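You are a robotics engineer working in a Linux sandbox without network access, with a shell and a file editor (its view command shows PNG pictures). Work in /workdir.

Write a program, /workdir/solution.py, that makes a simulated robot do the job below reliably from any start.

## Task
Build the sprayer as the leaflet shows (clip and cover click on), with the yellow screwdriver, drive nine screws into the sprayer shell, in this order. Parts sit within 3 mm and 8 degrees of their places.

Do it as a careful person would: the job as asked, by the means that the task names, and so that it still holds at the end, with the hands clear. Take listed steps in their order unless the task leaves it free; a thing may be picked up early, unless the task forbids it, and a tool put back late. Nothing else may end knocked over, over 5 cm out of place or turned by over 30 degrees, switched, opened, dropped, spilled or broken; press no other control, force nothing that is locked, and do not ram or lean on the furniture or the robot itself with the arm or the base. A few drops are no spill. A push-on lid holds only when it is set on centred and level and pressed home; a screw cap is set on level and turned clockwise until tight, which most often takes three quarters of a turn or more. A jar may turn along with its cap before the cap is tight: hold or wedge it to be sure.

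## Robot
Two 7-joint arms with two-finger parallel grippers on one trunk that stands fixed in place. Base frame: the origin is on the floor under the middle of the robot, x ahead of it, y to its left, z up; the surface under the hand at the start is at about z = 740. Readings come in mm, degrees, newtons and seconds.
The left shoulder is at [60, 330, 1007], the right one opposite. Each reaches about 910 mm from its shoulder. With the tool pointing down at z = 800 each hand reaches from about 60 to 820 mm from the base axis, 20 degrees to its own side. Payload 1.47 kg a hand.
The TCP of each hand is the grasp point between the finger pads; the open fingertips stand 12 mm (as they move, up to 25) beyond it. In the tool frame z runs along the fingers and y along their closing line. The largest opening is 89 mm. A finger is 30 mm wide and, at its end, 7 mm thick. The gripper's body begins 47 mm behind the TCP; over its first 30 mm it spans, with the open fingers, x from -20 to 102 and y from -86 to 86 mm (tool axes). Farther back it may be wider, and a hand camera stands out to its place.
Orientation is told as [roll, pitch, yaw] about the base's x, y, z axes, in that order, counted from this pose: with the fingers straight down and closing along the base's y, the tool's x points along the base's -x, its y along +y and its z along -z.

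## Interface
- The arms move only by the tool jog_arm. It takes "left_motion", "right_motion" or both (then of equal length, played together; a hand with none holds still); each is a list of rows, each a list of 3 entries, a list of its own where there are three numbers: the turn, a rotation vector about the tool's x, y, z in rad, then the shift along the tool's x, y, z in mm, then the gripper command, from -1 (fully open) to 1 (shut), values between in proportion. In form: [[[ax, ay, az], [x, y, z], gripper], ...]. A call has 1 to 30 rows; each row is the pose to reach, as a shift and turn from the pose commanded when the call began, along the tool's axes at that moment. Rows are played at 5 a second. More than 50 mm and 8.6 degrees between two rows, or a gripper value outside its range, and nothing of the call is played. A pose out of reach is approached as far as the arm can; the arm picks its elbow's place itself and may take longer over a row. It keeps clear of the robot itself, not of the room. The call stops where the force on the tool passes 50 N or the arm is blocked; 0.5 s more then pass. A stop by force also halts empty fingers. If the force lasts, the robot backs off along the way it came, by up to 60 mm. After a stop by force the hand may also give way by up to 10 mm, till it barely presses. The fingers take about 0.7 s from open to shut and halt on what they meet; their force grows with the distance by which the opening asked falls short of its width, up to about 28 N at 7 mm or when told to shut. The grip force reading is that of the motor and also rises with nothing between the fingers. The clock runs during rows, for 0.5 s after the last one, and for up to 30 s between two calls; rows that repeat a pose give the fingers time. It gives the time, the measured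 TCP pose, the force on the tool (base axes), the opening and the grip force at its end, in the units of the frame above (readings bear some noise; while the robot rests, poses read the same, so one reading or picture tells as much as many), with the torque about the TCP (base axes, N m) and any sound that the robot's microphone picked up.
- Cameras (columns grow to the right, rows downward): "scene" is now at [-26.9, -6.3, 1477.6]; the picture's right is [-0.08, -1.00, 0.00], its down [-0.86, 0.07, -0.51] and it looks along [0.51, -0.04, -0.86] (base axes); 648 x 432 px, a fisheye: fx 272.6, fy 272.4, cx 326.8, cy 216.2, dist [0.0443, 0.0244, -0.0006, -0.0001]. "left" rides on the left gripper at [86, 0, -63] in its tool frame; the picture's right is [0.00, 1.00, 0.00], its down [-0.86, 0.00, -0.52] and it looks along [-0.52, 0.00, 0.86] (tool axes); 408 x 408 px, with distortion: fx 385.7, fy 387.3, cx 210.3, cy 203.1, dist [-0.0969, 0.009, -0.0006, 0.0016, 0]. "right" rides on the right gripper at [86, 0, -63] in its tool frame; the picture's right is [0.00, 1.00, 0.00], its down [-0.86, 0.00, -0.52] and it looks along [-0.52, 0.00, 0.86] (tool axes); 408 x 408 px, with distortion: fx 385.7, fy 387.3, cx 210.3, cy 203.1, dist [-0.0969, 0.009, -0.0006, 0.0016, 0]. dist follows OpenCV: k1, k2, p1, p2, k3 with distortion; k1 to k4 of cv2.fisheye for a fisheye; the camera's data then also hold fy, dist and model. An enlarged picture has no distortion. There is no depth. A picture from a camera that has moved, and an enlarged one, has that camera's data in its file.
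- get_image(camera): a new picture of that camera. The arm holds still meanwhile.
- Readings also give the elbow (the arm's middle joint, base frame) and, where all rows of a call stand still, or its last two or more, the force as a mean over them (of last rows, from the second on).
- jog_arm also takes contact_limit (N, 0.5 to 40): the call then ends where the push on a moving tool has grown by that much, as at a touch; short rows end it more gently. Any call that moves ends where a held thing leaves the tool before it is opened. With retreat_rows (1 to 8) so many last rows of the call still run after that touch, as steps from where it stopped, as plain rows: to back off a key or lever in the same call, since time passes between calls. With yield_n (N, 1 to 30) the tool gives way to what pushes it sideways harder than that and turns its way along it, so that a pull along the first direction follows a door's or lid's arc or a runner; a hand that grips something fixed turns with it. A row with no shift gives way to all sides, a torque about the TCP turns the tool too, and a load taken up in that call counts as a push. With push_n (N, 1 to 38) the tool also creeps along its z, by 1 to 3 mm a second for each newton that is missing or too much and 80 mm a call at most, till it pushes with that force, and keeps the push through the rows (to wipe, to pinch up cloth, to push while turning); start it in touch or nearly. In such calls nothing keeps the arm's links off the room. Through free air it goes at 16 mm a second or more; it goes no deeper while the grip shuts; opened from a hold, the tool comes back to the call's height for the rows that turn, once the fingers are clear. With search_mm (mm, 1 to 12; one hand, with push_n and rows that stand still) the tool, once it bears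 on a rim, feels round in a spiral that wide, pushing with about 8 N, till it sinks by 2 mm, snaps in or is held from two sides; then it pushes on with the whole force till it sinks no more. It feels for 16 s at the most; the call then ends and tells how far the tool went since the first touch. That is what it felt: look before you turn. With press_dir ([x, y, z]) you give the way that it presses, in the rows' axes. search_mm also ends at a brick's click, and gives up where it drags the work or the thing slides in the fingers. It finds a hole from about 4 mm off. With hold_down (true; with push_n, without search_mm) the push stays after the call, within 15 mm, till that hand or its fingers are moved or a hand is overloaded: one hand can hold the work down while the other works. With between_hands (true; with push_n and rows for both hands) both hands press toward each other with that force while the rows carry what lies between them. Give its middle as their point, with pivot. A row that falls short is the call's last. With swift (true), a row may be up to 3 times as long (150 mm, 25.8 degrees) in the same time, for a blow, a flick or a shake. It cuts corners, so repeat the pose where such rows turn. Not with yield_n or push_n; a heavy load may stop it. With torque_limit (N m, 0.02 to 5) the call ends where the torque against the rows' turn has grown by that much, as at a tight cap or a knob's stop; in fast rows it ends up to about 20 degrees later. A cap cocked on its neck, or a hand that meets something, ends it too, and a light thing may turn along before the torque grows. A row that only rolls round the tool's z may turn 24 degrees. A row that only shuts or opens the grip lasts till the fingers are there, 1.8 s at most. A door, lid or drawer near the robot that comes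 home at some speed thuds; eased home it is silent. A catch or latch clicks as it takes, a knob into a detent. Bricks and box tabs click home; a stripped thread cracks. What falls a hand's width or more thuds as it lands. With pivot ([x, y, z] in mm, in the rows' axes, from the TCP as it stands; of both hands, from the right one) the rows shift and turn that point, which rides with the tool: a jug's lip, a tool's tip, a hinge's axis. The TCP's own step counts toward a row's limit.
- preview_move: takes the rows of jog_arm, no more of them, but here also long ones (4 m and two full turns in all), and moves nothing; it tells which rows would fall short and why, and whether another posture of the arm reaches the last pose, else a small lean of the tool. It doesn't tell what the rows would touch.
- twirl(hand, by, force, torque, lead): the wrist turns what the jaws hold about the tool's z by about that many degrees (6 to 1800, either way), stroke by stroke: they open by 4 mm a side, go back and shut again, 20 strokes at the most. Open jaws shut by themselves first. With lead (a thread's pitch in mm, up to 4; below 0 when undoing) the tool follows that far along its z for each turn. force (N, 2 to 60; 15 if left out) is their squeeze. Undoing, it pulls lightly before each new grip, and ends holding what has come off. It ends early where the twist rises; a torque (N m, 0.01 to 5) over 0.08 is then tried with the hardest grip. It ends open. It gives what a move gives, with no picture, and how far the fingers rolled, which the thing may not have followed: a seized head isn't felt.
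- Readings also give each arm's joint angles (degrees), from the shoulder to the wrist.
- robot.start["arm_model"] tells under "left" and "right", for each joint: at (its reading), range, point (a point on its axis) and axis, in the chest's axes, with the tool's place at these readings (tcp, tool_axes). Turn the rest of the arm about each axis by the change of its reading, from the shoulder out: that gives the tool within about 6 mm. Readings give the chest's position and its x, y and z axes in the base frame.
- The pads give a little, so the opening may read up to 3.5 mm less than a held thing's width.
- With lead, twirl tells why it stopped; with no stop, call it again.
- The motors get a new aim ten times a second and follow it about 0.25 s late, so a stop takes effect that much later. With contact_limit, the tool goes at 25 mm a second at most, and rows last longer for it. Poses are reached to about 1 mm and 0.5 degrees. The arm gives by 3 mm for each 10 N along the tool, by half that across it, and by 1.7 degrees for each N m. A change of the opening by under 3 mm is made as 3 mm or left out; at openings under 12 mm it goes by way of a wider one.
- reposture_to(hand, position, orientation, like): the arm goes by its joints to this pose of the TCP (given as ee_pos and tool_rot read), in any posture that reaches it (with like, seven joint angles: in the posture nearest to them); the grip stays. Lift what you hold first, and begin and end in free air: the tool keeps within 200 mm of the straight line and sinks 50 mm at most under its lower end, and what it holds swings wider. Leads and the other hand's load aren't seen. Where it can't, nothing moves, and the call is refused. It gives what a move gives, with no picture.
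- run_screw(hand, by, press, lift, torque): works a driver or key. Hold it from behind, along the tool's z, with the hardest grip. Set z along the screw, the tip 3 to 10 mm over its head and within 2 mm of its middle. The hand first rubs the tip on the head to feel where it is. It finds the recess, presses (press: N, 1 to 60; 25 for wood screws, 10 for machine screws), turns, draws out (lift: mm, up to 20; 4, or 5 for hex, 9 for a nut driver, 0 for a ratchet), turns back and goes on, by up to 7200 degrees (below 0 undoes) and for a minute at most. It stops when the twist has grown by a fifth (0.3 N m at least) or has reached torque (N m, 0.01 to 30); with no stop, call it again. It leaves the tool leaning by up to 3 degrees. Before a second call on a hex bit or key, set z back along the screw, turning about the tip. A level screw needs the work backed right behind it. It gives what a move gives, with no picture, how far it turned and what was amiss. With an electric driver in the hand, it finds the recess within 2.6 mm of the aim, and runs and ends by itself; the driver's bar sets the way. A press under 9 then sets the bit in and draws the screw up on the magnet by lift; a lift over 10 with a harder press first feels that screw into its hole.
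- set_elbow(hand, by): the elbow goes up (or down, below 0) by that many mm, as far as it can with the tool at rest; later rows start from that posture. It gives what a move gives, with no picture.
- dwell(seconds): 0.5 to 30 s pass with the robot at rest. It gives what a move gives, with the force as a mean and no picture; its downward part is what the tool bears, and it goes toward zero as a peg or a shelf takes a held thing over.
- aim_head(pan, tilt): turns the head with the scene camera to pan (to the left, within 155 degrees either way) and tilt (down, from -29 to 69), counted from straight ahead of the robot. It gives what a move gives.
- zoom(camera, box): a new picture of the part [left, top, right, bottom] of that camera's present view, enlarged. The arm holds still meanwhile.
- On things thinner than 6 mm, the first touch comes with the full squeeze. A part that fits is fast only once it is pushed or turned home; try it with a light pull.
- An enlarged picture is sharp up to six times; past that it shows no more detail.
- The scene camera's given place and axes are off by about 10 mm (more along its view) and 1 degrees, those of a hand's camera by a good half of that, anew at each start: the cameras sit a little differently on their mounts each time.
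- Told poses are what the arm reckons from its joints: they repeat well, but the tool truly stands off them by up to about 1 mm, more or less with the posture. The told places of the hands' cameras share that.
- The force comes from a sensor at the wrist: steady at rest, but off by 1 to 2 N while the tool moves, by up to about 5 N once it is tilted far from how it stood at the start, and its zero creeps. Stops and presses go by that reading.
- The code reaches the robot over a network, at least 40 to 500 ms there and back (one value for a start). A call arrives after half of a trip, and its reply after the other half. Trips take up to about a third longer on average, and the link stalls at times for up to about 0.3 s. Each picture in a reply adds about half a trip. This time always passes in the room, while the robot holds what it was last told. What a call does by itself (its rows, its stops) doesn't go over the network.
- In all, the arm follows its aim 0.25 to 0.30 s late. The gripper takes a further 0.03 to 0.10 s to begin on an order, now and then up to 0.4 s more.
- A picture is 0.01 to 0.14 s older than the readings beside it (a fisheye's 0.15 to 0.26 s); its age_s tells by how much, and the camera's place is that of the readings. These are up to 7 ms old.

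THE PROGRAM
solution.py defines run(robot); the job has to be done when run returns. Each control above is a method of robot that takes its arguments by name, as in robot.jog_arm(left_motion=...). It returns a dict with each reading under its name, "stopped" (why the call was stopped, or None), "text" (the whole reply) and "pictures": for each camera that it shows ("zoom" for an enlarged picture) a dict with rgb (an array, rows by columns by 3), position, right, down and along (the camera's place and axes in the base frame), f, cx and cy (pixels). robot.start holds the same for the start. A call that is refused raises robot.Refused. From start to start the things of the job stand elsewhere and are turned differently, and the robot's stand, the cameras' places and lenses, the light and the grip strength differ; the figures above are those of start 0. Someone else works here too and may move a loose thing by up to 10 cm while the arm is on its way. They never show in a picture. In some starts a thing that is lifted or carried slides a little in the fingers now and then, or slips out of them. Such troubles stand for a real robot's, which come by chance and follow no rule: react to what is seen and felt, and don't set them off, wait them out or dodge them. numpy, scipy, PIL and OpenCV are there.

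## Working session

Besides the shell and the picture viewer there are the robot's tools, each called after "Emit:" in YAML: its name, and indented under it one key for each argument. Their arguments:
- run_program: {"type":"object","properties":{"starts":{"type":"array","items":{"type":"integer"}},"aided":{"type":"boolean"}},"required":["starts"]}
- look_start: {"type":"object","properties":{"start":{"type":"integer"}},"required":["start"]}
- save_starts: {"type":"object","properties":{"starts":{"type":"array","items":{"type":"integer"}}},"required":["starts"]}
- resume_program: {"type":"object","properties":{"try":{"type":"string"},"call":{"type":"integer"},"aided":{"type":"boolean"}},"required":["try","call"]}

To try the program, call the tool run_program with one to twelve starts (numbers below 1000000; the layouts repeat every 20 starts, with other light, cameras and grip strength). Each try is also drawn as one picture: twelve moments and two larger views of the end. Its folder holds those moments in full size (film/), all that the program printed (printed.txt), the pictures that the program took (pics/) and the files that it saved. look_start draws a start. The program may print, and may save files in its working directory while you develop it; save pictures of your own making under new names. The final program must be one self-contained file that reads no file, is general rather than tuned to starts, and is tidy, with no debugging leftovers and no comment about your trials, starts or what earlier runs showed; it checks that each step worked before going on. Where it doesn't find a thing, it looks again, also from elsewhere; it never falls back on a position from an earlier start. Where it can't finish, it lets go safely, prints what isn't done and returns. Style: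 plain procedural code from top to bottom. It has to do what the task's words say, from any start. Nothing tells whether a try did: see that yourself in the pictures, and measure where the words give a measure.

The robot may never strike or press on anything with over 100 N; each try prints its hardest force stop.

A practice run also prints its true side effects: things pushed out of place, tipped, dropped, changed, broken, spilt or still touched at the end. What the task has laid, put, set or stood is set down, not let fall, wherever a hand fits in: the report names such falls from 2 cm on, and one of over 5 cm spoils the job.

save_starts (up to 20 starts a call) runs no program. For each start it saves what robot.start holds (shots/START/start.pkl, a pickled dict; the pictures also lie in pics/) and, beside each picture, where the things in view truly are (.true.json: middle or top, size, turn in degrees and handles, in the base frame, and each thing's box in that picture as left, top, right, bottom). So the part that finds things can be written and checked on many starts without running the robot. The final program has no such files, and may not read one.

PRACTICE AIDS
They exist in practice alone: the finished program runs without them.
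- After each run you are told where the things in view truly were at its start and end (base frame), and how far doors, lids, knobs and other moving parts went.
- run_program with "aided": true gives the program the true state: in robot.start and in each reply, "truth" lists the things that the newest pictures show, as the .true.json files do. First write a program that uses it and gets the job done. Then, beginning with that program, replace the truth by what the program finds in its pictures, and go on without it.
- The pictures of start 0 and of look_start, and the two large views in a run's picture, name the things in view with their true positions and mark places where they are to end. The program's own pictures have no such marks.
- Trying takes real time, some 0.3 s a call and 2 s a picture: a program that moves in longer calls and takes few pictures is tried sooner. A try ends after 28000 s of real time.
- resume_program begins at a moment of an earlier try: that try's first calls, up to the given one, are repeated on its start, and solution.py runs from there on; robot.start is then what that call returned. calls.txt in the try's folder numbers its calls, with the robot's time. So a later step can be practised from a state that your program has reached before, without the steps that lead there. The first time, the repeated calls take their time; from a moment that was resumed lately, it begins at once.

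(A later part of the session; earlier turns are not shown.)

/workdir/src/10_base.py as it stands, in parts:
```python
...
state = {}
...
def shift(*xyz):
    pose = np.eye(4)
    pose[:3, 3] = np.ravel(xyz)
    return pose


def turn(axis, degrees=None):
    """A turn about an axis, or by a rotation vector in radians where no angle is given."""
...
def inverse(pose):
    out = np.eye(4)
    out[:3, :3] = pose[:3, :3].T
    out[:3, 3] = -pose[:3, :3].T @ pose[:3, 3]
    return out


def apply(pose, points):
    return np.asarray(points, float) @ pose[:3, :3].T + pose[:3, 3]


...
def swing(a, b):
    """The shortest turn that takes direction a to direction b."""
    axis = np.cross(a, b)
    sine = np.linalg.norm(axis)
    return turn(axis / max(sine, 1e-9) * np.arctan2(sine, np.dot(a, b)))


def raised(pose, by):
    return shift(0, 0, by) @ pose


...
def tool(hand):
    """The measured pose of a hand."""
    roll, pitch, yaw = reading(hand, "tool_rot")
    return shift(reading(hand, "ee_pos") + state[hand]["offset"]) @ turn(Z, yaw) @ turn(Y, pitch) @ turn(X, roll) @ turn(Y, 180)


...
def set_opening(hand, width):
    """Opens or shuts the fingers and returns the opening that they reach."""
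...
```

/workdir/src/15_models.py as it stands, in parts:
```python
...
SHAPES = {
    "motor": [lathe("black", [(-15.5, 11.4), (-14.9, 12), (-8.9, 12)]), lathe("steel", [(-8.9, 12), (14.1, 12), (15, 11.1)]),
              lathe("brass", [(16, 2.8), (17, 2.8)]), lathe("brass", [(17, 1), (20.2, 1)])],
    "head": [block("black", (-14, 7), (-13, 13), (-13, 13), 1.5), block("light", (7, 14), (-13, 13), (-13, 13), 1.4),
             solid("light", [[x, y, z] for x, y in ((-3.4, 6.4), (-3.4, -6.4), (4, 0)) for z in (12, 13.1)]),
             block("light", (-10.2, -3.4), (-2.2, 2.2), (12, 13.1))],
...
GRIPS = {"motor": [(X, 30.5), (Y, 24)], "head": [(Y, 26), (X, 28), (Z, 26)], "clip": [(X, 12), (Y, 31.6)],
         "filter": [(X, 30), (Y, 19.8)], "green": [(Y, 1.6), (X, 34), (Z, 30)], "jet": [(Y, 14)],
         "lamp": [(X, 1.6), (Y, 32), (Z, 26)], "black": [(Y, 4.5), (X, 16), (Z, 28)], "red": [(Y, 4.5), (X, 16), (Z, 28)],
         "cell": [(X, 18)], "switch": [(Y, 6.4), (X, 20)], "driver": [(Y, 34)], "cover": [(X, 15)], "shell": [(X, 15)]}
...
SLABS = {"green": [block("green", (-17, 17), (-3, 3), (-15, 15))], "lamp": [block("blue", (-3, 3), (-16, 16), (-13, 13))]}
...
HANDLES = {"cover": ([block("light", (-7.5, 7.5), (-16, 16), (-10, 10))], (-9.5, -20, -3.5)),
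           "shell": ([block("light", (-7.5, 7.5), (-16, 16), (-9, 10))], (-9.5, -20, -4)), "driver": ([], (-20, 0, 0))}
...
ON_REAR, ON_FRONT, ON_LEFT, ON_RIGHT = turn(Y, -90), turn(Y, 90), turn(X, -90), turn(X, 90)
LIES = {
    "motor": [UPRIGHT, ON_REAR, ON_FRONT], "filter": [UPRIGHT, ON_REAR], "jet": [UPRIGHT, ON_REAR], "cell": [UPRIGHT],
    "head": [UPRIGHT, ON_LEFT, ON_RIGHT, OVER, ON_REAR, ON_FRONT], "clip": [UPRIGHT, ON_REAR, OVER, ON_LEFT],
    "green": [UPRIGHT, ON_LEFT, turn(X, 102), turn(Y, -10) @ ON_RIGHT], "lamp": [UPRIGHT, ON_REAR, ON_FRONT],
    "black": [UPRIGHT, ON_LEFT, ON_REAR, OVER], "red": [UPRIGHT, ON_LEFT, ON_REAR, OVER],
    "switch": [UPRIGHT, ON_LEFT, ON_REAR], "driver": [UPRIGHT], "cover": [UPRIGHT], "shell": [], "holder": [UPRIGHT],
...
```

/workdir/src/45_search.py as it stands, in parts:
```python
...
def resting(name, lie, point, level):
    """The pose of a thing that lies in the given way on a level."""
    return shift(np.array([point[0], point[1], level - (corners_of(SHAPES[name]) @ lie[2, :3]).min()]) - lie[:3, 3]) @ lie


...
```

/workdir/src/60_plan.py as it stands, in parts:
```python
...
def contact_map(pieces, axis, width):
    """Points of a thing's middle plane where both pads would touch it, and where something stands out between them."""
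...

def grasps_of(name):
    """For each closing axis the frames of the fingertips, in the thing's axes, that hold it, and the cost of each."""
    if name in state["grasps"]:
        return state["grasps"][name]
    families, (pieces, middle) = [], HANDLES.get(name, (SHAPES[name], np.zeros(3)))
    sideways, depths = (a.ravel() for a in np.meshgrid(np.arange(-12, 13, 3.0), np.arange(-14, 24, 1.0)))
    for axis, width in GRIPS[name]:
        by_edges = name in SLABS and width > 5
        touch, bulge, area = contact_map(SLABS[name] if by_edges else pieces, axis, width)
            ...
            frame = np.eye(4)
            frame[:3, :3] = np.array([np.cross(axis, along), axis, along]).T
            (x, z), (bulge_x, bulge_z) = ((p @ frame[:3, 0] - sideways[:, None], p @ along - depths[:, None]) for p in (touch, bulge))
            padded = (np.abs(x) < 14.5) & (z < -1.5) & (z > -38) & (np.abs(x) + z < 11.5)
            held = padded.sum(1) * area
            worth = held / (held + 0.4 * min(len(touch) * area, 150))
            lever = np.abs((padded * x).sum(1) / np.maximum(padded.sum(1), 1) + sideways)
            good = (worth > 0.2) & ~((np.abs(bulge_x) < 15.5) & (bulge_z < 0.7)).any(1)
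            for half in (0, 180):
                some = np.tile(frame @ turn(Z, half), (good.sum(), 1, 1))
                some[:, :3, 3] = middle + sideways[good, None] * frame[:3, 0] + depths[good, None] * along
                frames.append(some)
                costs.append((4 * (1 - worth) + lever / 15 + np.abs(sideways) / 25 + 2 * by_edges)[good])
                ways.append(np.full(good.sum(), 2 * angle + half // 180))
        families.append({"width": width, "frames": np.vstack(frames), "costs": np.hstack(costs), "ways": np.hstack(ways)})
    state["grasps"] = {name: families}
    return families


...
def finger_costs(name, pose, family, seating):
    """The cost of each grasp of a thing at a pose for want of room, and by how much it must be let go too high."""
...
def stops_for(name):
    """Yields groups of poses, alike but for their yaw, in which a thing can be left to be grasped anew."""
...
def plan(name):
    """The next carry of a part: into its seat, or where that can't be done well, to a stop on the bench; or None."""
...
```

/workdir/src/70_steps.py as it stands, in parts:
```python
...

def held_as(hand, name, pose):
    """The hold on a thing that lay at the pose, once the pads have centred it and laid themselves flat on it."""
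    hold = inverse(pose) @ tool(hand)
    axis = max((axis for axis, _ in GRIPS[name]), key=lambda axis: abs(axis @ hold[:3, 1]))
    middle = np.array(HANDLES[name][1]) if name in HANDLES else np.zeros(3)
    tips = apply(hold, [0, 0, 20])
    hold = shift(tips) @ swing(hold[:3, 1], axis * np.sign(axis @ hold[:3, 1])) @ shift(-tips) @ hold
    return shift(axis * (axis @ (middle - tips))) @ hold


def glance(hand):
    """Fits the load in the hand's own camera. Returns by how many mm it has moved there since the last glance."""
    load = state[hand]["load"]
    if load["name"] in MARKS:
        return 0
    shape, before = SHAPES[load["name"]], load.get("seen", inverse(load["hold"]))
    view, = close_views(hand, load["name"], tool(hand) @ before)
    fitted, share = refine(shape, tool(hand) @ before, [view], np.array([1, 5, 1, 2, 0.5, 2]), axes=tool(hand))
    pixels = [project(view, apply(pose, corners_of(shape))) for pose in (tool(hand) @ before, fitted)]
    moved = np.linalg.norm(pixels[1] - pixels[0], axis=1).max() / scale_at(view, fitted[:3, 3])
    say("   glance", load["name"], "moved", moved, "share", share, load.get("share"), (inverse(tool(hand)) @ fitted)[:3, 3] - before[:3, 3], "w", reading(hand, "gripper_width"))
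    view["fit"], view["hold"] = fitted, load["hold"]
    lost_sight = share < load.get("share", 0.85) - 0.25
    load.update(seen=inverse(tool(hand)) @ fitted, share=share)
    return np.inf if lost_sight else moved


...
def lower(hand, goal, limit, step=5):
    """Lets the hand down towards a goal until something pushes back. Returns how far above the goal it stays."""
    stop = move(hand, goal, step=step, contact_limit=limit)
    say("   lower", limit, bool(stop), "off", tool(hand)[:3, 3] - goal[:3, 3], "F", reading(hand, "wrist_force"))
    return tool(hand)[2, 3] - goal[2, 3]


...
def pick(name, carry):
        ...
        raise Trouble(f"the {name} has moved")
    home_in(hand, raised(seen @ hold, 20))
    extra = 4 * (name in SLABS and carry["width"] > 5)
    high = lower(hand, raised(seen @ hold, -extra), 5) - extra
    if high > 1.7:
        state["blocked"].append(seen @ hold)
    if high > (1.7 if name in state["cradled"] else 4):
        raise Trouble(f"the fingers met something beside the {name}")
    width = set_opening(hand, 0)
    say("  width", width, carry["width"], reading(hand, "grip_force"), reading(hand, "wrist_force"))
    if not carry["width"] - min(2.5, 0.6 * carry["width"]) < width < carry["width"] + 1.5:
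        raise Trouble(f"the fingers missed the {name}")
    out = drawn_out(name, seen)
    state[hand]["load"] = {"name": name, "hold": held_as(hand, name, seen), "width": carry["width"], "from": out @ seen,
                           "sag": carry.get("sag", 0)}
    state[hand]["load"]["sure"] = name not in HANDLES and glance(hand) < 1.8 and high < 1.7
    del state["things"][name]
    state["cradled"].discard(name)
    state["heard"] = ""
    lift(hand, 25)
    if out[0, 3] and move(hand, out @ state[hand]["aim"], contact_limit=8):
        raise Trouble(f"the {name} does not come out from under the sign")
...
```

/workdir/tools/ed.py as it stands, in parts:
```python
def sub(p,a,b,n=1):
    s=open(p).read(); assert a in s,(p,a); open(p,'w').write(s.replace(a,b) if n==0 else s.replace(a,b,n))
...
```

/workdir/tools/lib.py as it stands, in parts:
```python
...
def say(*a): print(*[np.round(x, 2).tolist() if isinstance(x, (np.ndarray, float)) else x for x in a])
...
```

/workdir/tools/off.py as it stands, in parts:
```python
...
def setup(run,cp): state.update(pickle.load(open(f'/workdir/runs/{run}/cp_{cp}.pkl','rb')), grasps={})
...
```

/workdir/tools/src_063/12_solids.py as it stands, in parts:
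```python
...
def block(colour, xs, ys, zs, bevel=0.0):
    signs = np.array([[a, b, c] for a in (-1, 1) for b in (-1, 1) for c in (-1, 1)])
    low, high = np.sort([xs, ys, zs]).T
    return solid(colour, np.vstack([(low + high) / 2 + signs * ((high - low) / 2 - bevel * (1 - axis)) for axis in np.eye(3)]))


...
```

Emit:
run_program:
  starts: [518,511,512,515]

```text
start 518: the program ran to its end; ended at 1252 s after 603 calls; force stops 0; side effects: none; picture: runs/070_start518/film.png
truly, at the start (base frame, mm): pump motor middle [617.0, 243.0, 760.0], turned -93.0 degrees; pump head middle [747.0, -12.0, 753.0], turned 107.0 degrees; green circuit board middle [632.0, 108.0, 763.0], turned -83.0 degrees; line filter middle [551.0, 235.0, 758.0], turned -93.0 degrees; brass jet middle [560.0, 165.0, 755.0], turned 98.0 degrees; blue lamp board middle [568.0, 96.0, 761.0], turned -83.0 degrees; red contact middle [509.0, 183.0, 762.0], turned -83.0 degrees; black contact middle [459.0, 177.0, 762.0], turned -83.0 degrees; sprayer cell middle [476.0, 236.0, 757.0], turned -83.0 degrees; teal micro switch middle [563.0, 303.0, 750.0], turned 177.0 degrees; orange motor clip middle [805.0, 5.0, 746.0], turned -161.0 degrees; sprayer cover middle [496.0, -409.0, 753.0], turned -89.0 degrees; yellow screwdriver middle [656.0, -373.0, 757.0], turned -2.0 degrees; sprayer shell middle [603.0, -100.0, 771.0], turned -90.0 degrees; grey parts board middle [549.0, 166.0, 749.0], turned -83.0 degrees
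truly, at the end (base frame, mm): pump motor middle [618.0, 243.0, 760.0], turned -163.0 degrees; pump head middle [747.0, -12.0, 753.0], turned 107.0 degrees; green circuit board middle [406.0, 13.0, 743.0], turned -23.0 degrees; line filter middle [551.0, 235.0, 758.0], turned -163.0 degrees; brass jet middle [560.0, 165.0, 755.0], turned 98.0 degrees; blue lamp board middle [436.0, -13.0, 741.0], turned -45.0 degrees; red contact middle [509.0, 183.0, 762.0], turned -83.0 degrees; black contact middle [460.0, 177.0, 762.0], turned -83.0 degrees; sprayer cell middle [476.0, 236.0, 757.0], turned -83.0 degrees; teal micro switch middle [563.0, 303.0, 750.0], turned 177.0 degrees; orange motor clip middle [805.0, 5.0, 746.0], turned -161.0 degrees; sprayer cover middle [496.0, -409.0, 753.0], turned -89.0 degrees; yellow screwdriver middle [656.0, -373.0, 757.0], turned -2.0 degrees; sprayer shell middle [603.0, -100.0, 771.0], turned -90.0 degrees; grey parts board middle [549.0, 166.0, 749.0], turned -83.0 degrees

start 511: the program ran to its end; ended at 1330 s after 582 calls; force stops 0; side effects: none; picture: runs/070_start511/film.png
truly, at the start (base frame, mm): pump motor middle [519.0, 295.0, 760.0], turned -106.0 degrees; pump head middle [628.0, 152.0, 753.0], turned -36.0 degrees; green circuit board middle [505.0, 160.0, 763.0], turned -95.0 degrees; line filter middle [452.0, 301.0, 758.0], turned -106.0 degrees; brass jet middle [446.0, 230.0, 755.0], turned 86.0 degrees; blue lamp board middle [440.0, 161.0, 761.0], turned -95.0 degrees; red contact middle [400.0, 259.0, 762.0], turned -95.0 degrees; black contact middle [351.0, 263.0, 762.0], turned -95.0 degrees; sprayer cell middle [379.0, 317.0, 757.0], turned -95.0 degrees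; orange motor clip middle [365.0, 412.0, 746.0], turned -112.0 degrees; sprayer cover middle [540.0, -395.0, 753.0], turned 10.0 degrees; yellow screwdriver middle [484.0, -218.0, 757.0], turned -105.0 degrees; sprayer shell middle [503.0, -50.0, 771.0], turned -90.0 degrees; grey parts board middle [436.0, 234.0, 749.0], turned -95.0 degrees; leaflet middle [774.0, 88.0, 873.0], turned -93.0 degrees
truly, at the end (base frame, mm): pump motor middle [519.0, 295.0, 760.0], turned -90.0 degrees; pump head middle [628.0, 152.0, 753.0], turned -36.0 degrees; green circuit board middle [317.0, -9.0, 743.0], turned -77.0 degrees; line filter middle [452.0, 301.0, 758.0], turned -93.0 degrees; brass jet middle [446.0, 230.0, 755.0], turned 76.0 degrees; blue lamp board middle [313.0, 106.0, 741.0], turned 142.0 degrees; red contact middle [400.0, 259.0, 762.0], turned -95.0 degrees; black contact middle [351.0, 263.0, 762.0], turned -95.0 degrees; sprayer cell middle [379.0, 317.0, 757.0], turned -95.0 degrees; orange motor clip middle [365.0, 412.0, 746.0], turned -112.0 degrees; sprayer cover middle [540.0, -395.0, 753.0], turned 10.0 degrees; yellow screwdriver middle [484.0, -218.0, 757.0], turned -105.0 degrees; sprayer shell middle [503.0, -50.0, 771.0], turned -90.0 degrees; grey parts board middle [436.0, 234.0, 749.0], turned -95.0 degrees

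start 512: the program ran to its end; ended at 960 s after 562 calls; force stops 0; side effects: none; picture: runs/070_start512/film.png
truly, at the start (base frame, mm): pump motor middle [545.0, 270.0, 760.0], turned -98.0 degrees; pump head middle [367.0, 337.0, 756.0], turned 50.0 degrees; green circuit board middle [537.0, 134.0, 763.0], turned -93.0 degrees; line filter middle [478.0, 273.0, 758.0], turned -98.0 degrees; brass jet middle [475.0, 202.0, 755.0], turned 87.0 degrees; blue lamp board middle [471.0, 133.0, 761.0], turned -93.0 degrees; red contact middle [428.0, 229.0, 762.0], turned -93.0 degrees; black contact middle [378.0, 232.0, 762.0], turned -93.0 degrees; sprayer cell middle [405.0, 287.0, 757.0], turned -93.0 degrees; teal micro switch middle [569.0, 213.0, 756.0], turned 112.0 degrees; orange motor clip middle [331.0, 18.0, 746.0], turned 43.0 degrees; sprayer cover middle [475.0, -418.0, 753.0], turned -104.0 degrees; yellow screwdriver middle [713.0, -312.0, 757.0], turned 129.0 degrees; sprayer shell middle [503.0, -100.0, 771.0], turned -90.0 degrees; grey parts board middle [465.0, 206.0, 749.0], turned -93.0 degrees
truly, at the end (base frame, mm): pump motor middle [545.0, 270.0, 760.0], turned -87.0 degrees; pump head middle [367.0, 337.0, 756.0], turned 50.0 degrees; green circuit board middle [319.0, -117.0, 743.0], turned -84.0 degrees; line filter middle [478.0, 273.0, 758.0], turned -90.0 degrees; brass jet middle [475.0, 202.0, 755.0], turned 83.0 degrees; blue lamp board middle [306.0, -40.0, 741.0], turned 84.0 degrees; red contact middle [428.0, 229.0, 762.0], turned -93.0 degrees; black contact middle [378.0, 232.0, 762.0], turned -93.0 degrees; sprayer cell middle [405.0, 287.0, 757.0], turned -93.0 degrees; teal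 micro switch middle [568.0, 213.0, 756.0], turned 112.0 degrees; sprayer cover middle [475.0, -418.0, 753.0], turned -104.0 degrees; yellow screwdriver middle [713.0, -312.0, 757.0], turned 129.0 degrees; sprayer shell middle [503.0, -100.0, 771.0], turned -90.0 degrees; grey parts board middle [464.0, 206.0, 749.0], turned -93.0 degrees

start 515: the program ran to its end; ended at 1034 s after 652 calls; force stops 1, the hardest at 50 N; side effects: none; picture: runs/070_start515/film.png
truly, at the start (base frame, mm): pump motor middle [453.0, 230.0, 760.0], turned -84.0 degrees; pump head middle [586.0, 72.0, 753.0], turned 42.0 degrees; green circuit board middle [491.0, 100.0, 763.0], turned -73.0 degrees; line filter middle [389.0, 211.0, 758.0], turned -84.0 degrees; brass jet middle [410.0, 143.0, 755.0], turned 107.0 degrees; blue lamp board middle [430.0, 77.0, 761.0], turned -73.0 degrees; red contact middle [356.0, 153.0, 762.0], turned -73.0 degrees; sprayer cell middle [315.0, 199.0, 757.0], turned -73.0 degrees; orange motor clip middle [621.0, 129.0, 746.0], turned 57.0 degrees; sprayer cover middle [477.0, -475.0, 753.0], turned -149.0 degrees; yellow screwdriver middle [621.0, -124.0, 757.0], turned 7.0 degrees; sprayer shell middle [453.0, -150.0, 771.0], turned -90.0 degrees; grey parts board middle [399.0, 143.0, 749.0], turned -73.0 degrees; leaflet middle [769.0, 2.0, 873.0], turned -92.0 degrees
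truly, at the end (base frame, mm): pump motor middle [453.0, 230.0, 760.0], turned -63.0 degrees; pump head middle [586.0, 72.0, 753.0], turned 42.0 degrees; green circuit board middle [323.0, -53.0, 743.0], turned 68.0 degrees; line filter middle [389.0, 211.0, 758.0], turned -69.0 degrees; brass jet middle [409.0, 143.0, 755.0], turned 104.0 degrees; blue lamp board middle [262.0, 67.0, 741.0], turned -61.0 degrees; red contact middle [356.0, 153.0, 762.0], turned -73.0 degrees; sprayer cell middle [315.0, 199.0, 757.0], turned -73.0 degrees; orange motor clip middle [621.0, 129.0, 746.0], turned 57.0 degrees; sprayer cover middle [477.0, -475.0, 753.0], turned -149.0 degrees; sprayer shell middle [453.0, -150.0, 771.0], turned -90.0 degrees; grey parts board middle [398.0, 143.0, 749.0], turned -73.0 degrees; leaflet middle [769.0, 2.0, 873.0], turned -92.0 degrees
```

```bash
cd /workdir; for r in runs/070_*; do echo $r; grep RESULT $r/out.txt | sed 's/RESULT //' | cut -c1-230; done
```

```text
runs/070_start511
lamp right 32 lean 0 push 0 high -1.15 -1.15 -0.25 F 1.0 1.9 w 31.5 31.5 31.5 None None up [-1.0, -0.0, 0.0]
lamp right 32 lean 30 push 0 high 0.26 0.26 1.76 F 0.7 4.1 w 0.0 0.0 0.0 stopped in row 2 (right hand): the held thing left the tool; the commanded pose is now the measured one None up [-1.0, -0.0, 0.0]
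lamp right 26 lean 30 push 0 high 0.23 0.23 0.63 F 0.8 1.1 w 11.0 11.0 11.0 None None up [-1.0, 0.0, 0.0]
lamp right 32 lean 30 push 6 high 0.16 0.06 0.56 F 5.0 4.4 w 31.9 31.9 31.9 None None up [-1.0, -0.0, 0.0]
lamp 32 45 6 unreachable
lamp right 26 lean 30 push 6 high 0.53 0.43 0.73 F 4.6 4.1 w 11.0 11.0 11.0 None None up [-1.0, -0.0, 0.0]
lamp left 32 lean 15 push 6 high 0.41 0.41 0.31 F 5.4 5.4 w 0.0 0.0 0.0 None None up [-1.0, -0.0, -0.0]
lamp left 32 lean 45 push 0 high 1.48 1.48 3.08 F 1.9 3.3 w 0.0 0.0 0.0 stopped in row 2 (left hand): the held thing left the tool; the commanded pose is now the measured one None up [-1.0, 0.0, 0.0]
lamp right 26 lean 0 push 6 high -1.04 -1.04 -0.64 F 4.4 4.8 w 25.5 25.5 25.5 None None up [-1.0, 0.0, 0.0]
lamp right 32 lean 30 push 12 high 0.36 0.26 0.96 F 9.8 9.9 w 31.5 31.5 0.0 None stopped in row 6 (right hand): the held thing left the tool; the commanded pose is now the measured one up [-1.0, 0.0, 0.0]
green right 34 lean 0 push 0 high -1.02 -1.02 -0.42 F 0.7 2.8 w 33.1 33.1 33.1 None None up [0.0, -1.0, 0.0]
green right 34 lean 30 push 0 high 0.47 0.47 0.97 F 0.5 1.4 w 33.8 23.6 0.0 None stopped in row 1 (right hand): the held thing left the tool; the commanded pose is now the measured one up [0.0, -1.0, 0.0]
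green right 30 lean 30 push 0 high 0.35 0.35 0.85 F 1.0 1.3 w 29.6 29.6 29.6 None None up [0.0, -1.0, 0.0]
green left 34 lean 30 push 6 high -0.42 -0.52 0.48 F 4.8 7.2 w 33.1 0.0 0.0 stopped in row 2 (left hand): the held thing left the tool; the commanded pose is now the measured one None up [-0.0, -1.0, 0.0]
green left 34 lean 45 push 6 high 1.37 1.27 1.87 F 5.4 5.3 w 33.8 33.8 33.8 None None up [-0.0, -1.0, 0.0]
green right 30 lean 30 push 6 high 0.35 0.15 1.15 F 5.2 4.7 w 30.0 30.0 30.0 None None up [-0.0, -1.0, 0.0]
green left 34 lean 15 push 6 high 0.44 0.34 0.94 F 4.9 4.2 w 33.4 33.4 33.4 None None up [-0.0, -1.0, 0.0]
green left 34 lean 45 push 0 high 1.37 1.37 2.07 F 1.9 2.2 w 33.8 33.8 33.8 None None up [-0.0, -1.0, 0.0]
green left 30 lean 0 push 6 high -1.47 -1.57 0.73 F 5.2 10.6 w 25.5 25.5 25.1 None None up [-0.0, -1.0, 0.0]
green left 34 lean 30 push 12 high 1.08 0.98 1.58 F 10.0 10.7 w 33.4 33.4 33.4 None None up [-0.0, -1.0, 0.0]
runs/070_start512
lamp left 32 lean 0 push 0 high -0.97 -0.97 -0.17 F 1.0 2.2 w 31.6 31.6 31.6 None None up [-1.0, -0.0, 0.0]
lamp right 32 lean 30 push 0 high -0.72 -0.72 -0.22 F -0.1 0.8 w 31.6 31.6 1.6 None stopped in row 10 (right hand): the held thing left the tool; the commanded pose is now the measured one up [-1.0, 0.01, -0.0]
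trouble the right hand was stopped on its way
lamp left 26 lean 30 push 0 high 0.51 0.51 0.91 F 0.0 0.6 w 26.0 26.0 26.0 None None up [0.01, -1.0, 0.0]
lamp right 32 lean 30 push 6 high -0.62 -0.72 -0.12 F 7.0 8.1 w 25.6 25.6 25.6 None None up [-0.0, -1.0, -0.0]
lamp left 32 lean 45 push 6 high 0.95 0.85 1.45 F 2.8 3.0 w 32.0 32.0 32.0 None None up [-1.0, 0.0, 0.0]
lamp left 26 lean 30 push 6 high 0.41 0.31 0.61 F 4.2 4.6 w 11.2 11.2 11.2 None None up [-1.0, 0.01, 0.01]
lamp right 32 lean 15 push 6 high -1.28 -1.38 -0.68 F 4.6 5.2 w 32.0 32.0 31.6 None None up [-1.0, -0.0, 0.0]
lamp left 32 lean 45 push 0 high 0.75 0.75 1.25 F -0.5 -0.1 w 32.0 32.0 32.0 None None up [-1.0, -0.01, 0.0]
lamp left 26 lean 0 push 6 high -0.86 -0.86 -0.46 F 4.6 5.3 w 26.0 26.0 26.0 None None up [-1.0, -0.0, 0.01]
lamp right 32 lean 30 push 12 high -0.52 -0.62 -0.12 F 7.0 8.8 w 32.0 32.0 31.6 None None up [-1.0, -0.01, 0.0]
green left 34 lean 0 push 0 high -0.94 -0.94 -0.14 F 0.6 2.8 w 33.1 33.1 0.0 None stopped in row 10 (left hand): the held thing left the tool; the commanded pose is now the measured one up [-0.0, -1.0, 0.0]
green left 34 lean 30 push 0 high 0.55 0.55 0.95 F 0.4 1.6 w 34.1 34.1 34.1 None None up [-0.0, -1.0, 0.0]
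green right 30 lean 30 push 0 high -0.93 -0.93 1.77 F -0.1 5.4 w 23.7 23.7 23.7 None None up [-0.0, -1.0, 0.0]
green left 34 lean 30 push 6 high 0.25 0.25 1.15 F 3.8 6.2 w 33.5 33.5 33.5 None None up [0.0, -1.0, 0.0]
green left 34 lean 45 push 6 high 0.64 0.64 1.14 F 3.9 5.3 w 34.1 34.1 34.1 None None up [0.0, -1.0, 0.0]
green right 30 lean 30 push 6 high -0.63 -0.83 -0.23 F 4.5 5.1 w 29.6 29.6 29.6 None None up [0.0, -1.0, 0.0]
green left 34 lean 15 push 6 high -0.4 -0.4 0.7 F 4.3 5.5 w 33.5 33.5 33.5 None None up [-0.0, -1.0, 0.0]
green left 34 lean 45 push 0 high 0.64 0.64 1.14 F 0.1 1.0 w 34.1 34.1 34.1 None None up [-0.0, -1.0, 0.0]
green left 30 lean 0 push 6 high -0.9 -1.0 2.2 F 4.4 8.6 w 7.5 7.2 7.2 None None up [-0.0, -1.0, 0.0]
green left 34 lean 30 push 12 high 0.45 0.35 1.05 F 6.2 7.4 w 34.1 34.1 34.1 None None up [-0.0, -1.0, 0.0]
runs/070_start515
lamp left 32 lean 0 push 0 high 0.23 0.23 1.63 F 0.5 4.1 w 0.0 0.0 0.0 stopped in row 2 (left hand): the held thing left the tool; the commanded pose is now the measured one None up [1.0, 0.0, 0.0]
lamp right 32 lean 30 push 0 high 0.82 0.82 1.42 F -0.2 0.9 w 31.5 31.5 31.2 None None up [1.0, 0.0, 0.0]
lamp left 26 lean 30 push 0 high 1.81 1.81 2.21 F 1.0 1.4 w 10.8 10.8 0.0 None stopped in row 7 (left hand): the held thing left the tool; the commanded pose is now the measured one up [1.0, -0.0, 0.0]
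lamp right 32 lean 30 push 6 high 0.72 0.62 1.32 F 4.9 6.1 w 31.5 31.5 31.5 None None up [-1.0, -0.0, 0.0]
lamp right 32 lean 45 push 6 high 1.13 1.03 1.63 F 5.4 5.0 w 32.0 32.0 0.0 None stopped in row 8 (right hand): the held thing left the tool; the commanded pose is now the measured one up [-1.0, -0.0, 0.0]
lamp right 26 lean 30 push 6 high 0.98 0.98 1.08 F 4.8 4.3 w 11.2 11.5 11.2 None None up [-1.0, -0.0, 0.0]
lamp right 32 lean 15 push 6 high 0.36 0.26 0.86 F 5.0 5.1 w 31.5 31.5 31.5 None None up [-1.0, 0.0, 0.0]
lamp left 32 lean 45 push 0 high 1.95 1.95 2.45 F 0.4 0.9 w 32.0 32.0 0.0 None stopped in row 6 (left hand): the held thing left the tool; the commanded pose is now the measured one up [-1.0, 0.0, 0.0]
lamp right 26 lean 0 push 6 high -0.38 -0.48 0.02 F 5.1 6.1 w 26.0 26.0 26.0 None None up [-1.0, -0.0, 0.0]
lamp right 32 lean 30 push 12 high 1.12 0.92 1.42 F 8.0 8.6 w 31.5 31.5 31.5 None None up [-1.0, -0.0, 0.0]
green left 34 lean 0 push 0 high 0.56 0.56 0.56 F 3.5 2.0 w 0.0 0.0 0.0 None None up [0.17, 0.98, 0.0]
green left 34 lean 30 push 0 high 1.75 1.75 2.35 F 0.7 1.6 w 33.5 33.5 0.0 None stopped in row 7 (left hand): the held thing left the tool; the commanded pose is now the measured one up [0.17, 0.98, 0.0]
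green left 30 lean 30 push 0 high 3.13 3.13 4.33 F 0.2 2.9 w 0.0 0.0 0.0 stopped in row 2 (left hand): the held thing left the tool; the commanded pose is now the measured one None up [0.0, -1.0, 0.0]
green right 34 lean 30 push 6 high 0.83 0.63 1.33 F 4.7 3.8 w 34.0 34.0 34.0 None None up [0.0, -1.0, 0.0]
green right 34 lean 45 push 6 high 1.22 1.12 1.72 F 5.9 6.3 w 34.0 34.0 34.0 None None up [0.0, -1.0, 0.0]
green left 30 lean 30 push 6 high 1.63 1.53 2.13 F 4.0 5.8 w 29.2 29.2 29.2 None None up [0.0, -1.0, 0.0]
green left 34 lean 15 push 6 high 1.01 1.01 1.61 F 5.1 4.8 w 34.0 34.0 33.5 None None up [0.01, -1.0, 0.0]
green right 34 lean 45 push 0 high 1.62 1.62 2.12 F 1.2 3.3 w 34.0 34.0 34.0 None None up [0.0, -1.0, 0.0]
green left 30 lean 0 push 6 high 8.0 8.0 5.7 F 3.5 0.0 w 0.0 0.0 0.0 None None up [0.0, -1.0, 0.0]
green right 34 lean 30 push 12 high 0.53 0.33 1.33 F 9.4 8.2 w 33.5 33.5 33.5 None None up [0.0, -1.0, 0.0]
runs/070_start518
lamp left 32 lean 0 push 0 high -0.38 -0.38 1.42 F 1.0 4.1 w 0.0 0.0 0.0 stopped in row 2 (left hand): the held thing left the tool; the commanded pose is now the measured one None up [1.0, -0.0, 0.0]
lamp right 32 lean 30 push 0 high 0.47 0.47 0.97 F 0.6 1.3 w 32.0 32.0 32.0 None None up [1.0, -0.0, 0.0]
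lamp left 26 lean 30 push 0 high 1.0 1.0 1.5 F 0.6 1.3 w 11.2 11.2 0.0 None stopped in row 7 (left hand): the held thing left the tool; the commanded pose is now the measured one up [1.0, -0.0, 0.0]
lamp right 32 lean 30 push 6 high 0.57 0.47 0.97 F 4.2 5.0 w 32.0 32.0 32.0 None None up [1.0, -0.0, 0.0]
lamp right 32 lean 45 push 6 high 0.68 0.68 1.18 F 4.5 4.7 w 32.0 32.0 0.0 None stopped in row 10 (right hand): the held thing left the tool; the commanded pose is now the measured one up [1.0, -0.0, 0.0]
lamp left 26 lean 30 push 6 high 0.8 0.8 1.3 F 3.7 5.0 w 11.2 11.2 11.2 None None up [1.0, -0.0, 0.0]
lamp right 32 lean 15 push 6 high -0.19 -0.29 0.51 F 4.6 5.9 w 32.0 32.0 32.0 None None up [1.0, -0.0, 0.0]
lamp right 32 lean 45 push 0 high 0.68 0.68 1.08 F 0.6 1.2 w 32.0 32.0 32.0 None None up [1.0, -0.0, 0.0]
lamp left 26 lean 0 push 6 high -0.26 -0.36 0.44 F 3.7 4.5 w 25.6 25.6 25.6 None None up [1.0, 0.0, 0.0]
lamp right 32 lean 30 push 12 high 0.37 0.17 0.87 F 9.2 8.9 w 32.0 32.0 32.0 None None up [1.0, 0.0, 0.0]
green left 34 lean 0 push 0 high -0.35 -0.35 0.55 F 0.3 1.2 w 33.6 33.6 33.6 None None up [-0.0, -1.0, 0.0]
green left 34 lean 30 push 0 high 1.04 1.04 1.74 F -0.3 0.9 w 34.0 34.0 34.0 None None up [-0.0, -1.0, 0.0]
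green right 30 lean 30 push 0 high 0.46 0.46 2.66 F 0.4 5.0 w 25.6 23.6 0.0 None stopped in row 8 (right hand): the held thing left the tool; the commanded pose is now the measured one up [0.0, -1.0, 0.0]
green left 34 lean 30 push 6 high 0.64 0.54 1.04 F 3.0 5.5 w 34.0 34.0 34.0 None None up [0.0, -1.0, 0.0]
green left 34 lean 45 push 6 high 1.24 1.04 1.64 F 2.9 3.9 w 34.0 34.0 0.0 None stopped in row 5 (left hand): the held thing left the tool; the commanded pose is now the measured one up [0.0, -1.0, 0.0]
green right 30 lean 30 push 6 high 0.56 0.46 0.96 F 4.4 4.1 w 30.0 30.0 30.0 None None up [0.05, -1.0, -0.01]
green left 34 lean 15 push 6 high 0.9 0.6 1.2 F 3.8 4.1 w 34.0 34.0 34.0 None None up [0.05, -1.0, -0.02]
green left 34 lean 45 push 0 high 2.54 2.54 2.94 F 0.2 0.7 w 0.0 0.0 0.0 stopped in row 2 (left hand): the held thing left the tool; the commanded pose is now the measured one None up [0.04, -1.0, -0.0]
green right 30 lean 0 push 6 high -0.67 -0.77 2.23 F 4.7 11.0 w 7.6 7.2 7.2 None None up [0.0, -1.0, 0.0]
green left 34 lean 30 push 12 high 0.94 0.74 1.24 F 8.0 8.2 w 34.0 34.0 34.0 None None up [0.0, -1.0, 0.0]
```

```bash
cd /workdir; cp -r src tools/src_067; cat tools/off.py; grep -n "SLABS\|HANDLES\|GRIPS" src/*.py | cut -c1-210
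```

```text
exec(open('/workdir/tools/lib.py').read())
import time,os
def setup(run,cp): state.update(pickle.load(open(f'/workdir/runs/{run}/cp_{cp}.pkl','rb')), grasps={})
def log(run): return pickle.load(open(f'/workdir/runs/{run}/log.pkl','rb'))
def fake(hand,name,hold,T,w):
    j=postures(hand,T)[0][0]; rep=state['reply']=dict(state['reply'])
    rep[hand+'_ee_pos']=T[:3,3]-state[hand]['offset']; rep[hand+'_tool_rot']=Rotation.from_matrix((T@turn(Y,180))[:3,:3]).as_euler('xyz',degrees=True)
    rep[hand+'_joint angles']=j; rep[hand+'_elbow']=forward(hand,j[None])[3][0]; rep[hand+'_gripper_width']=w
    state[hand].update(aim=T,load=name and {'name':name,'hold':hold,'width':w}); state['things'].pop(name,None); state['blocked']=[]
def sheet(ims,cols,path='/tmp/m.png',rgb=True):
    ims=list(ims)
    while len(ims)%cols: ims.append(ims[0]*0)
    out=np.vstack([np.hstack(ims[k:k+cols]) for k in range(0,len(ims),cols)])
    cv2.imwrite(path,out[:,:,::-1] if rgb else out)
src/15_models.py:103:GRIPS = {"motor": [(X, 30.5), (Y, 24)], "head": [(Y, 26), (X, 28), (Z, 26)], "clip": [(X, 12), (Y, 31.6)],
src/15_models.py:109:SLABS = {"green": [block("green", (-17, 17), (-3, 3), (-15, 15))], "lamp": [block("blue", (-3, 3), (-16, 16), (-13, 13))]}
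src/15_models.py:112:HANDLES = {"cover": ([block("light", (-7.5, 7.5), (-16, 16), (-10, 10))], (-9.5, -20, -3.5)),
src/50_bench.py:225:        found = ranked(search(name, views[0], point, reach, poses, neighbours(name, poses[0]) if name not in HANDLES else ()))
src/60_plan.py:19:    families, (pieces, middle) = [], HANDLES.get(name, (SHAPES[name], np.zeros(3)))
src/60_plan.py:21:    for axis, width in GRIPS[name]:
src/60_plan.py:22:        by_edges = name in SLABS and width > 5
src/60_plan.py:23:        touch, bulge, area = contact_map(SLABS[name] if by_edges else pieces, axis, width)
src/60_plan.py:98:    room = headroom(poses, body_points(max(width for _, width in GRIPS[name]) + 10), [name])
src/60_plan.py:157:    if name in SLABS and "board" in state["things"]:
src/60_plan.py:162:        for lie in LIES[name][name in SLABS:]:
src/60_plan.py:202:    return shift(HANDLES["driver"][1] + along * X) @ turn(Y, 180 - lean) @ shift(0, 0, depth - tip_reach(34))
src/70_steps.py:50:        facing = sights[:, :3, 2] @ pose[:3, :3] @ GRIPS[name][0][0]
src/70_steps.py:51:        unclear = ramp(facing if name == "green" and name in state["lost"] else np.abs(facing), 0.33, 0.1) * (name in SLABS)
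src/70_steps.py:138:        if merit < 0.9 or (gap(believed, pose) < np.array([10, 45 if name in SLABS else 360])).all():
src/70_steps.py:157:        if name not in HANDLES:
src/70_steps.py:227:    axis = max((axis for axis, _ in GRIPS[name]), key=lambda axis: abs(axis @ hold[:3, 1]))
src/70_steps.py:228:    middle = np.array(HANDLES[name][1]) if name in HANDLES else np.zeros(3)
src/70_steps.py:353:    if name not in HANDLES:
src/70_steps.py:394:    extra = 4 * (name in SLABS and carry["width"] > 5)
src/70_steps.py:407:    state[hand]["load"]["sure"] = name not in HANDLES and glance(hand) < 1.8 and high < 1.7
src/70_steps.py:475:        high = lower(hand, raised(target, -below), 7 if snug and name not in HANDLES else 3.5) - below
src/70_steps.py:581:        place(hand, carry["goal"] @ lead_in, carry["final"] or name in SLABS, carry["drop"])
```

```bash
cd /workdir; python - <<'E'
exec(open('/workdir/tools/ed.py').read())
sub('src/15_models.py','''SLABS = {"green": [block("green", (-17, 17), (-3, 3), (-15, 15))], "lamp": [block("blue", (-3, 3), (-16, 16), (-13, 13))]}
''','''SLABS = {"green": [block("green", (-17, 17), (-3, 3), (-15, 15))],
         "lamp": [block("blue", (-3, 3), (6 * side, 16 * side), (-13, 13)) for side in (-1, 1)]}

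# A clip that is wedged somewhere is drawn out by a leg: the pieces there, their middle, the axis, the width and the risk.
PINCHES = {"clip": [([block("orange", (-6, 6), (-1.6, 1.6), (-7, 8.5)), block("orange", (-6, 6), (0, -10 * side), (6, 8.5))],
                     (0, 14.2 * side, 0), Y, 3.2, 3) for side in (-1, 1)]}
''')
sub('src/60_plan.py','''def grasps_of(name):''','''def by_edges(name, width):
    return name in SLABS and width > 5


def grips_of(name):
    """The ways of closing on a thing, in the form of PINCHES."""
    pieces, middle = HANDLES.get(name, (SHAPES[name], np.zeros(3)))
    return [(SLABS[name], middle, axis, width, 1 + rank) if by_edges(name, width) else (pieces, middle, axis, width, 0)
            for rank, (axis, width) in enumerate(GRIPS[name])] + PINCHES.get(name, [])


def grasps_of(name):''')
sub('src/60_plan.py','''    families, (pieces, middle) = [], HANDLES.get(name, (SHAPES[name], np.zeros(3)))
''','''    families = []
''')
sub('src/60_plan.py','''    for axis, width in GRIPS[name]:
        by_edges = name in SLABS and width > 5
        touch, bulge, area = contact_map(SLABS[name] if by_edges else pieces, axis, width)
''','''    for pieces, middle, axis, width, risk in grips_of(name):
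        touch, bulge, area = contact_map(pieces, axis, width)
''')
sub('src/60_plan.py','''            for half in (0, 180):
                some =''','''            slanting = by_edges(name, width) * np.interp(abs(along @ GRIPS[name][0][0]), [0.7, 0.9], [2.5, 0])
            for half in (0, 180):
                some =''')
sub('src/60_plan.py','''np.abs(sideways) / 25 + 2 * by_edges)[good])''','''np.abs(sideways) / 25 + risk + slanting)[good])''')
s=open('src/70_steps.py').read()
a=s.index('def held_as('); b=s.index('def glance(')
s=s[:a]+'''def held_as(hand, pose, planned):
    """The hold on a thing that lay at the pose, once the pads have centred it and laid themselves flat on it."""
    hold, axis = inverse(pose) @ tool(hand), planned[:3, 1]
    tips = apply(hold, [0, 0, 20])
    return shift(tips + axis * (axis @ (planned[:3, 3] - tips))) @ swing(hold[:3, 1], axis) @ shift(-tips) @ hold


'''+s[b:]
open('src/70_steps.py','w').write(s)
sub('src/70_steps.py','held_as(hand, name, seen)','held_as(hand, seen, hold)')
sub('src/70_steps.py','''    extra = 4 * (name in SLABS and carry["width"] > 5)
''','''    extra = 4 * by_edges(name, carry["width"])
''')
sub('src/70_steps.py','''    width = set_opening(hand, 0)
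    say("  width"''','''    if extra and high > 0.5 - extra:
        lower(hand, raised(state[hand]["aim"], -2.7), 20)
    width = set_opening(hand, 0)
    say("  width"''')
E
cat tools/lib.py | head -20
cat > /tmp/t1.py <<'E'
exec(open('/workdir/tools/off.py').read())
def show(name,c):
    if c is None: print('  none'); return
    st=state['things'][name]
    print('  ',c['hand'],c['final'],round(c['cost'],2),c['width'],'lean',np.degrees(np.arccos(-(st@c['hold'])[2,2])).round(),np.degrees(np.arccos(-(c['goal']@c['hold'])[2,2])).round(),'tip',apply(c['hold'],[0,0,25]).round(1),'goal',c['goal'][:3,3].round(),c['goal'][2,:3].round(1))
setup('064_start509','clip'); state['cradled'].discard('clip')
for p,e in (([488.83,73.85,775.35],[134.98,-56.71,136.15]),([489.45,73.69,775.23],[131.29,-54.9,139.15])):
    T=shift(p); T[:3,:3]=Rotation.from_euler('ZYX',e,degrees=True).as_matrix(); state['things']['clip']=T
    t=time.time(); show('clip',plan('clip')); print(time.time()-t)
setup('068_start518','lamp'); state['cradled'].discard('lamp')
for p,lvl in (((420,-60),740),((540,100),746),((700,100),740)):
  for yaw in (0,60,120,200):
    state['things']['lamp']=resting('lamp',turn(Z,yaw)@ON_REAR,p,lvl); t=time.time(); show('lamp',plan('lamp'))
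print(time.time()-t)
setup('068_start518','green'); state['cradled'].discard('green')
for p,lvl in (((420,-60),740),((600,100),746)):
  for yaw in (0,60,120,200):
    state['things']['green']=resting('green',turn(Z,yaw)@LIES['green'][1+(yaw>100)],p,lvl); show('green',plan('green'))
E
python /tmp/t1.py
```

```text
import sys,glob,pickle
sys.path.insert(0,'/workdir/tools')
from vis import *
for _f in sorted(glob.glob('/workdir/src/[0-9]*.py')): exec(compile(open(_f).read(),_f,'exec'))
np.set_printoptions(precision=2,suppress=True,linewidth=170)
def ortho(view, frame, u0, u1, v0, v1, w, ppm=12, grid=5):
    """top-down resample in a frame at height w; u to the right, v up"""
    us=u0+(np.arange(int((u1-u0)*ppm))+.5)/ppm; vs=v1-(np.arange(int((v1-v0)*ppm))+.5)/ppm
    U,V=np.meshgrid(us,vs); px=project(view,apply(frame,np.stack([U,V,np.full_like(U,w)],-1))).astype(np.float32)
    im=cv2.remap(view['rgb'],px[...,0],px[...,1],cv2.INTER_CUBIC)
    if grid:
        for u in np.arange(np.ceil(u0),u1):
            x=int((u-u0)*ppm); big=u%grid==0
            cv2.line(im,(x,0),(x,10 if big else 4),(255,255,0),1)
            if u%(2*grid)==0: cv2.putText(im,'%d'%u,(x-10,24),0,0.4,(255,255,0),1,cv2.LINE_AA)
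        for v in np.arange(np.ceil(v0),v1):
            y=int((v1-v)*ppm); big=v%grid==0
            cv2.line(im,(0,y),(10 if big else 4,y),(255,255,0),1)
            if v%(2*grid)==0: cv2.putText(im,'%d'%v,(12,y+4),0,0.4,(255,255,0),1,cv2.LINE_AA)
    return im
   right False 12.3 3.2 lean 37.0 5.0 tip [ -1.3  14.2 -12.2] goal [326.  48. 746.] [1. 0. 0.]
5.684766054153442
   right False 12.42 3.2 lean 35.0 0.0 tip [ -1.4  14.2 -12. ] goal [326.  48. 746.] [1. 0. 0.]
5.6901280879974365
   left False 33.51 32 lean 0.0 0.0 tip [-0.1  0.  -0. ] goal [ 426. -120.  741.] [1. 0. 0.]
   left False 33.51 32 lean 0.0 0.0 tip [-0.1  0.  -0. ] goal [ 426. -120.  741.] [1. 0. 0.]
   left False 33.51 32 lean 0.0 0.0 tip [-0.1  0.  -0. ] goal [ 426. -120.  741.] [1. 0. 0.]
   left False 33.51 32 lean 0.0 0.0 tip [-0.1  0.  -0. ] goal [ 426. -120.  741.] [1. 0. 0.]
   left False 33.53 32 lean 0.0 0.0 tip [-0.1  0.  -0. ] goal [ 426. -120.  741.] [1. 0. 0.]
   left False 34.88 26 lean 0.0 0.0 tip [ 0.2 -0.   0. ] goal [ 426. -120.  741.] [1. 0. 0.]
   left False 33.53 32 lean 0.0 0.0 tip [-0.1  0.  -0. ] goal [ 426. -120.  741.] [1. 0. 0.]
   left False 33.53 32 lean 0.0 0.0 tip [-0.1  0.  -0. ] goal [ 426. -120.  741.] [1. 0. 0.]
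   left False 33.51 32 lean 0.0 0.0 tip [-0.1  0.  -0. ] goal [ 426. -120.  741.] [1. 0. 0.]
   left False 34.46 32 lean 0.0 0.0 tip [-0.1  0.  -6. ] goal [ 426. -120.  741.] [1. 0. 0.]
   left False 34.82 32 lean 0.0 0.0 tip [-0.1  0.   9. ] goal [ 426. -120.  741.] [1. 0. 0.]
   left False 33.51 32 lean 0.0 0.0 tip [-0.1  0.  -0. ] goal [ 426. -120.  741.] [1. 0. 0.]
11.320681095123291
   left False 33.45 34 lean 0.0 0.0 tip [0.  0.3 0. ] goal [ 426. -120.  741.] [ 0. -1.  0.]
   left False 33.45 34 lean 0.0 0.0 tip [0.  0.3 0. ] goal [ 426. -120.  741.] [ 0. -1.  0.]
   left False 33.37 34 lean 2.0 2.0 tip [ 0.  -2.2  0.4] goal [426.   0. 744.] [ 0.   1.  -0.2]
   left False 33.37 34 lean 2.0 2.0 tip [ 0.  -2.2  0.4] goal [426.   0. 744.] [ 0.   1.  -0.2]
   left False 34.47 30 lean 0.0 0.0 tip [0. 0. 0.] goal [ 426. -120.  741.] [ 0. -1.  0.]
   left False 33.47 34 lean 0.0 0.0 tip [0.  0.3 0. ] goal [ 426. -120.  741.] [ 0. -1.  0.]
   left False 33.39 34 lean 2.0 2.0 tip [ 0.  -2.2  0.4] goal [426.   0. 744.] [ 0.   1.  -0.2]
TROUBLE no plan for green
  none
```

```bash
cd /workdir; cat > /tmp/t2.py <<'E'
exec(open('/workdir/tools/off.py').read())
for name,lie in (('lamp',ON_REAR),('green',ON_LEFT)):
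    setup('068_start518',name); state['cradled'].discard(name)
    start=resting(name,turn(Z,60)@lie,(420,-60),740); state['things'][name]=start
    stop=next(stops_for(name))[0]
    for fam in grasps_of(name):
        for tag,pose,seating in (('flat',start,False),('cradle',stop,True)):
            c=finger_costs(name,pose,fam,seating)[0]+fam['costs']
            tips=pose@fam['frames']; lean=np.degrees(np.arccos(np.clip(-tips[:,2,2],-1,1))).round()
            print(name,fam['width'],tag,{int(l):round(c[lean==l].min(),1) for l in np.unique(lean[np.isfinite(c)])})
        c=finger_costs(name,start,fam,False)[0]+finger_costs(name,stop,fam,True)[0]+fam['costs']
        tips=start@fam['frames']; lean=np.degrees(np.arccos(np.clip(-tips[:,2,2],-1,1))).round()
        print(name,fam['width'],'both',{int(l):round(c[lean==l].min(),1) for l in np.unique(lean[np.isfinite(c)])})
E
python /tmp/t2.py | sed 's/np.float64//g'
```

```text
lamp 1.6 flat {}
lamp 1.6 cradle {0: (0.7), 5: (0.7), 10: (0.8), 15: (1.0), 20: (1.2), 25: (1.3), 30: (1.5), 35: (1.6), 40: (1.8), 45: (1.9), 50: (2.1), 55: (2.4), 60: (2.7), 65: (2.9)}
lamp 1.6 both {}
lamp 32 flat {0: (4.3), 5: (5.5), 10: (6.0)}
lamp 32 cradle {0: (6.1), 5: (6.2), 10: (6.2), 15: (6.3), 20: (6.5), 25: (6.6), 30: (6.7), 35: (6.9), 40: (7.0), 45: (7.0), 50: (6.4), 55: (5.9), 60: (5.5), 65: (5.3)}
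lamp 32 both {}
lamp 26 flat {0: (5.7), 5: (7.0), 10: (7.1), 15: (7.2)}
lamp 26 cradle {}
lamp 26 both {}
green 1.6 flat {}
green 1.6 cradle {0: (0.7), 5: (0.7), 10: (0.8), 15: (0.9), 20: (1.0), 25: (1.2), 30: (1.4), 35: (1.6), 40: (1.8), 45: (2.0), 50: (2.2), 55: (2.4), 60: (2.8), 65: (3.1)}
green 1.6 both {}
green 34 flat {0: (4.3), 5: (5.6)}
green 34 cradle {0: (5.9), 5: (6.0), 10: (6.1), 15: (6.2), 20: (6.3), 25: (6.4), 30: (6.6), 35: (6.7), 40: (6.8), 45: (6.9), 50: (6.3), 55: (5.8), 60: (5.3), 65: (5.1)}
green 34 both {}
green 30 flat {0: (5.3), 5: (6.6)}
green 30 cradle {}
green 30 both {}
```

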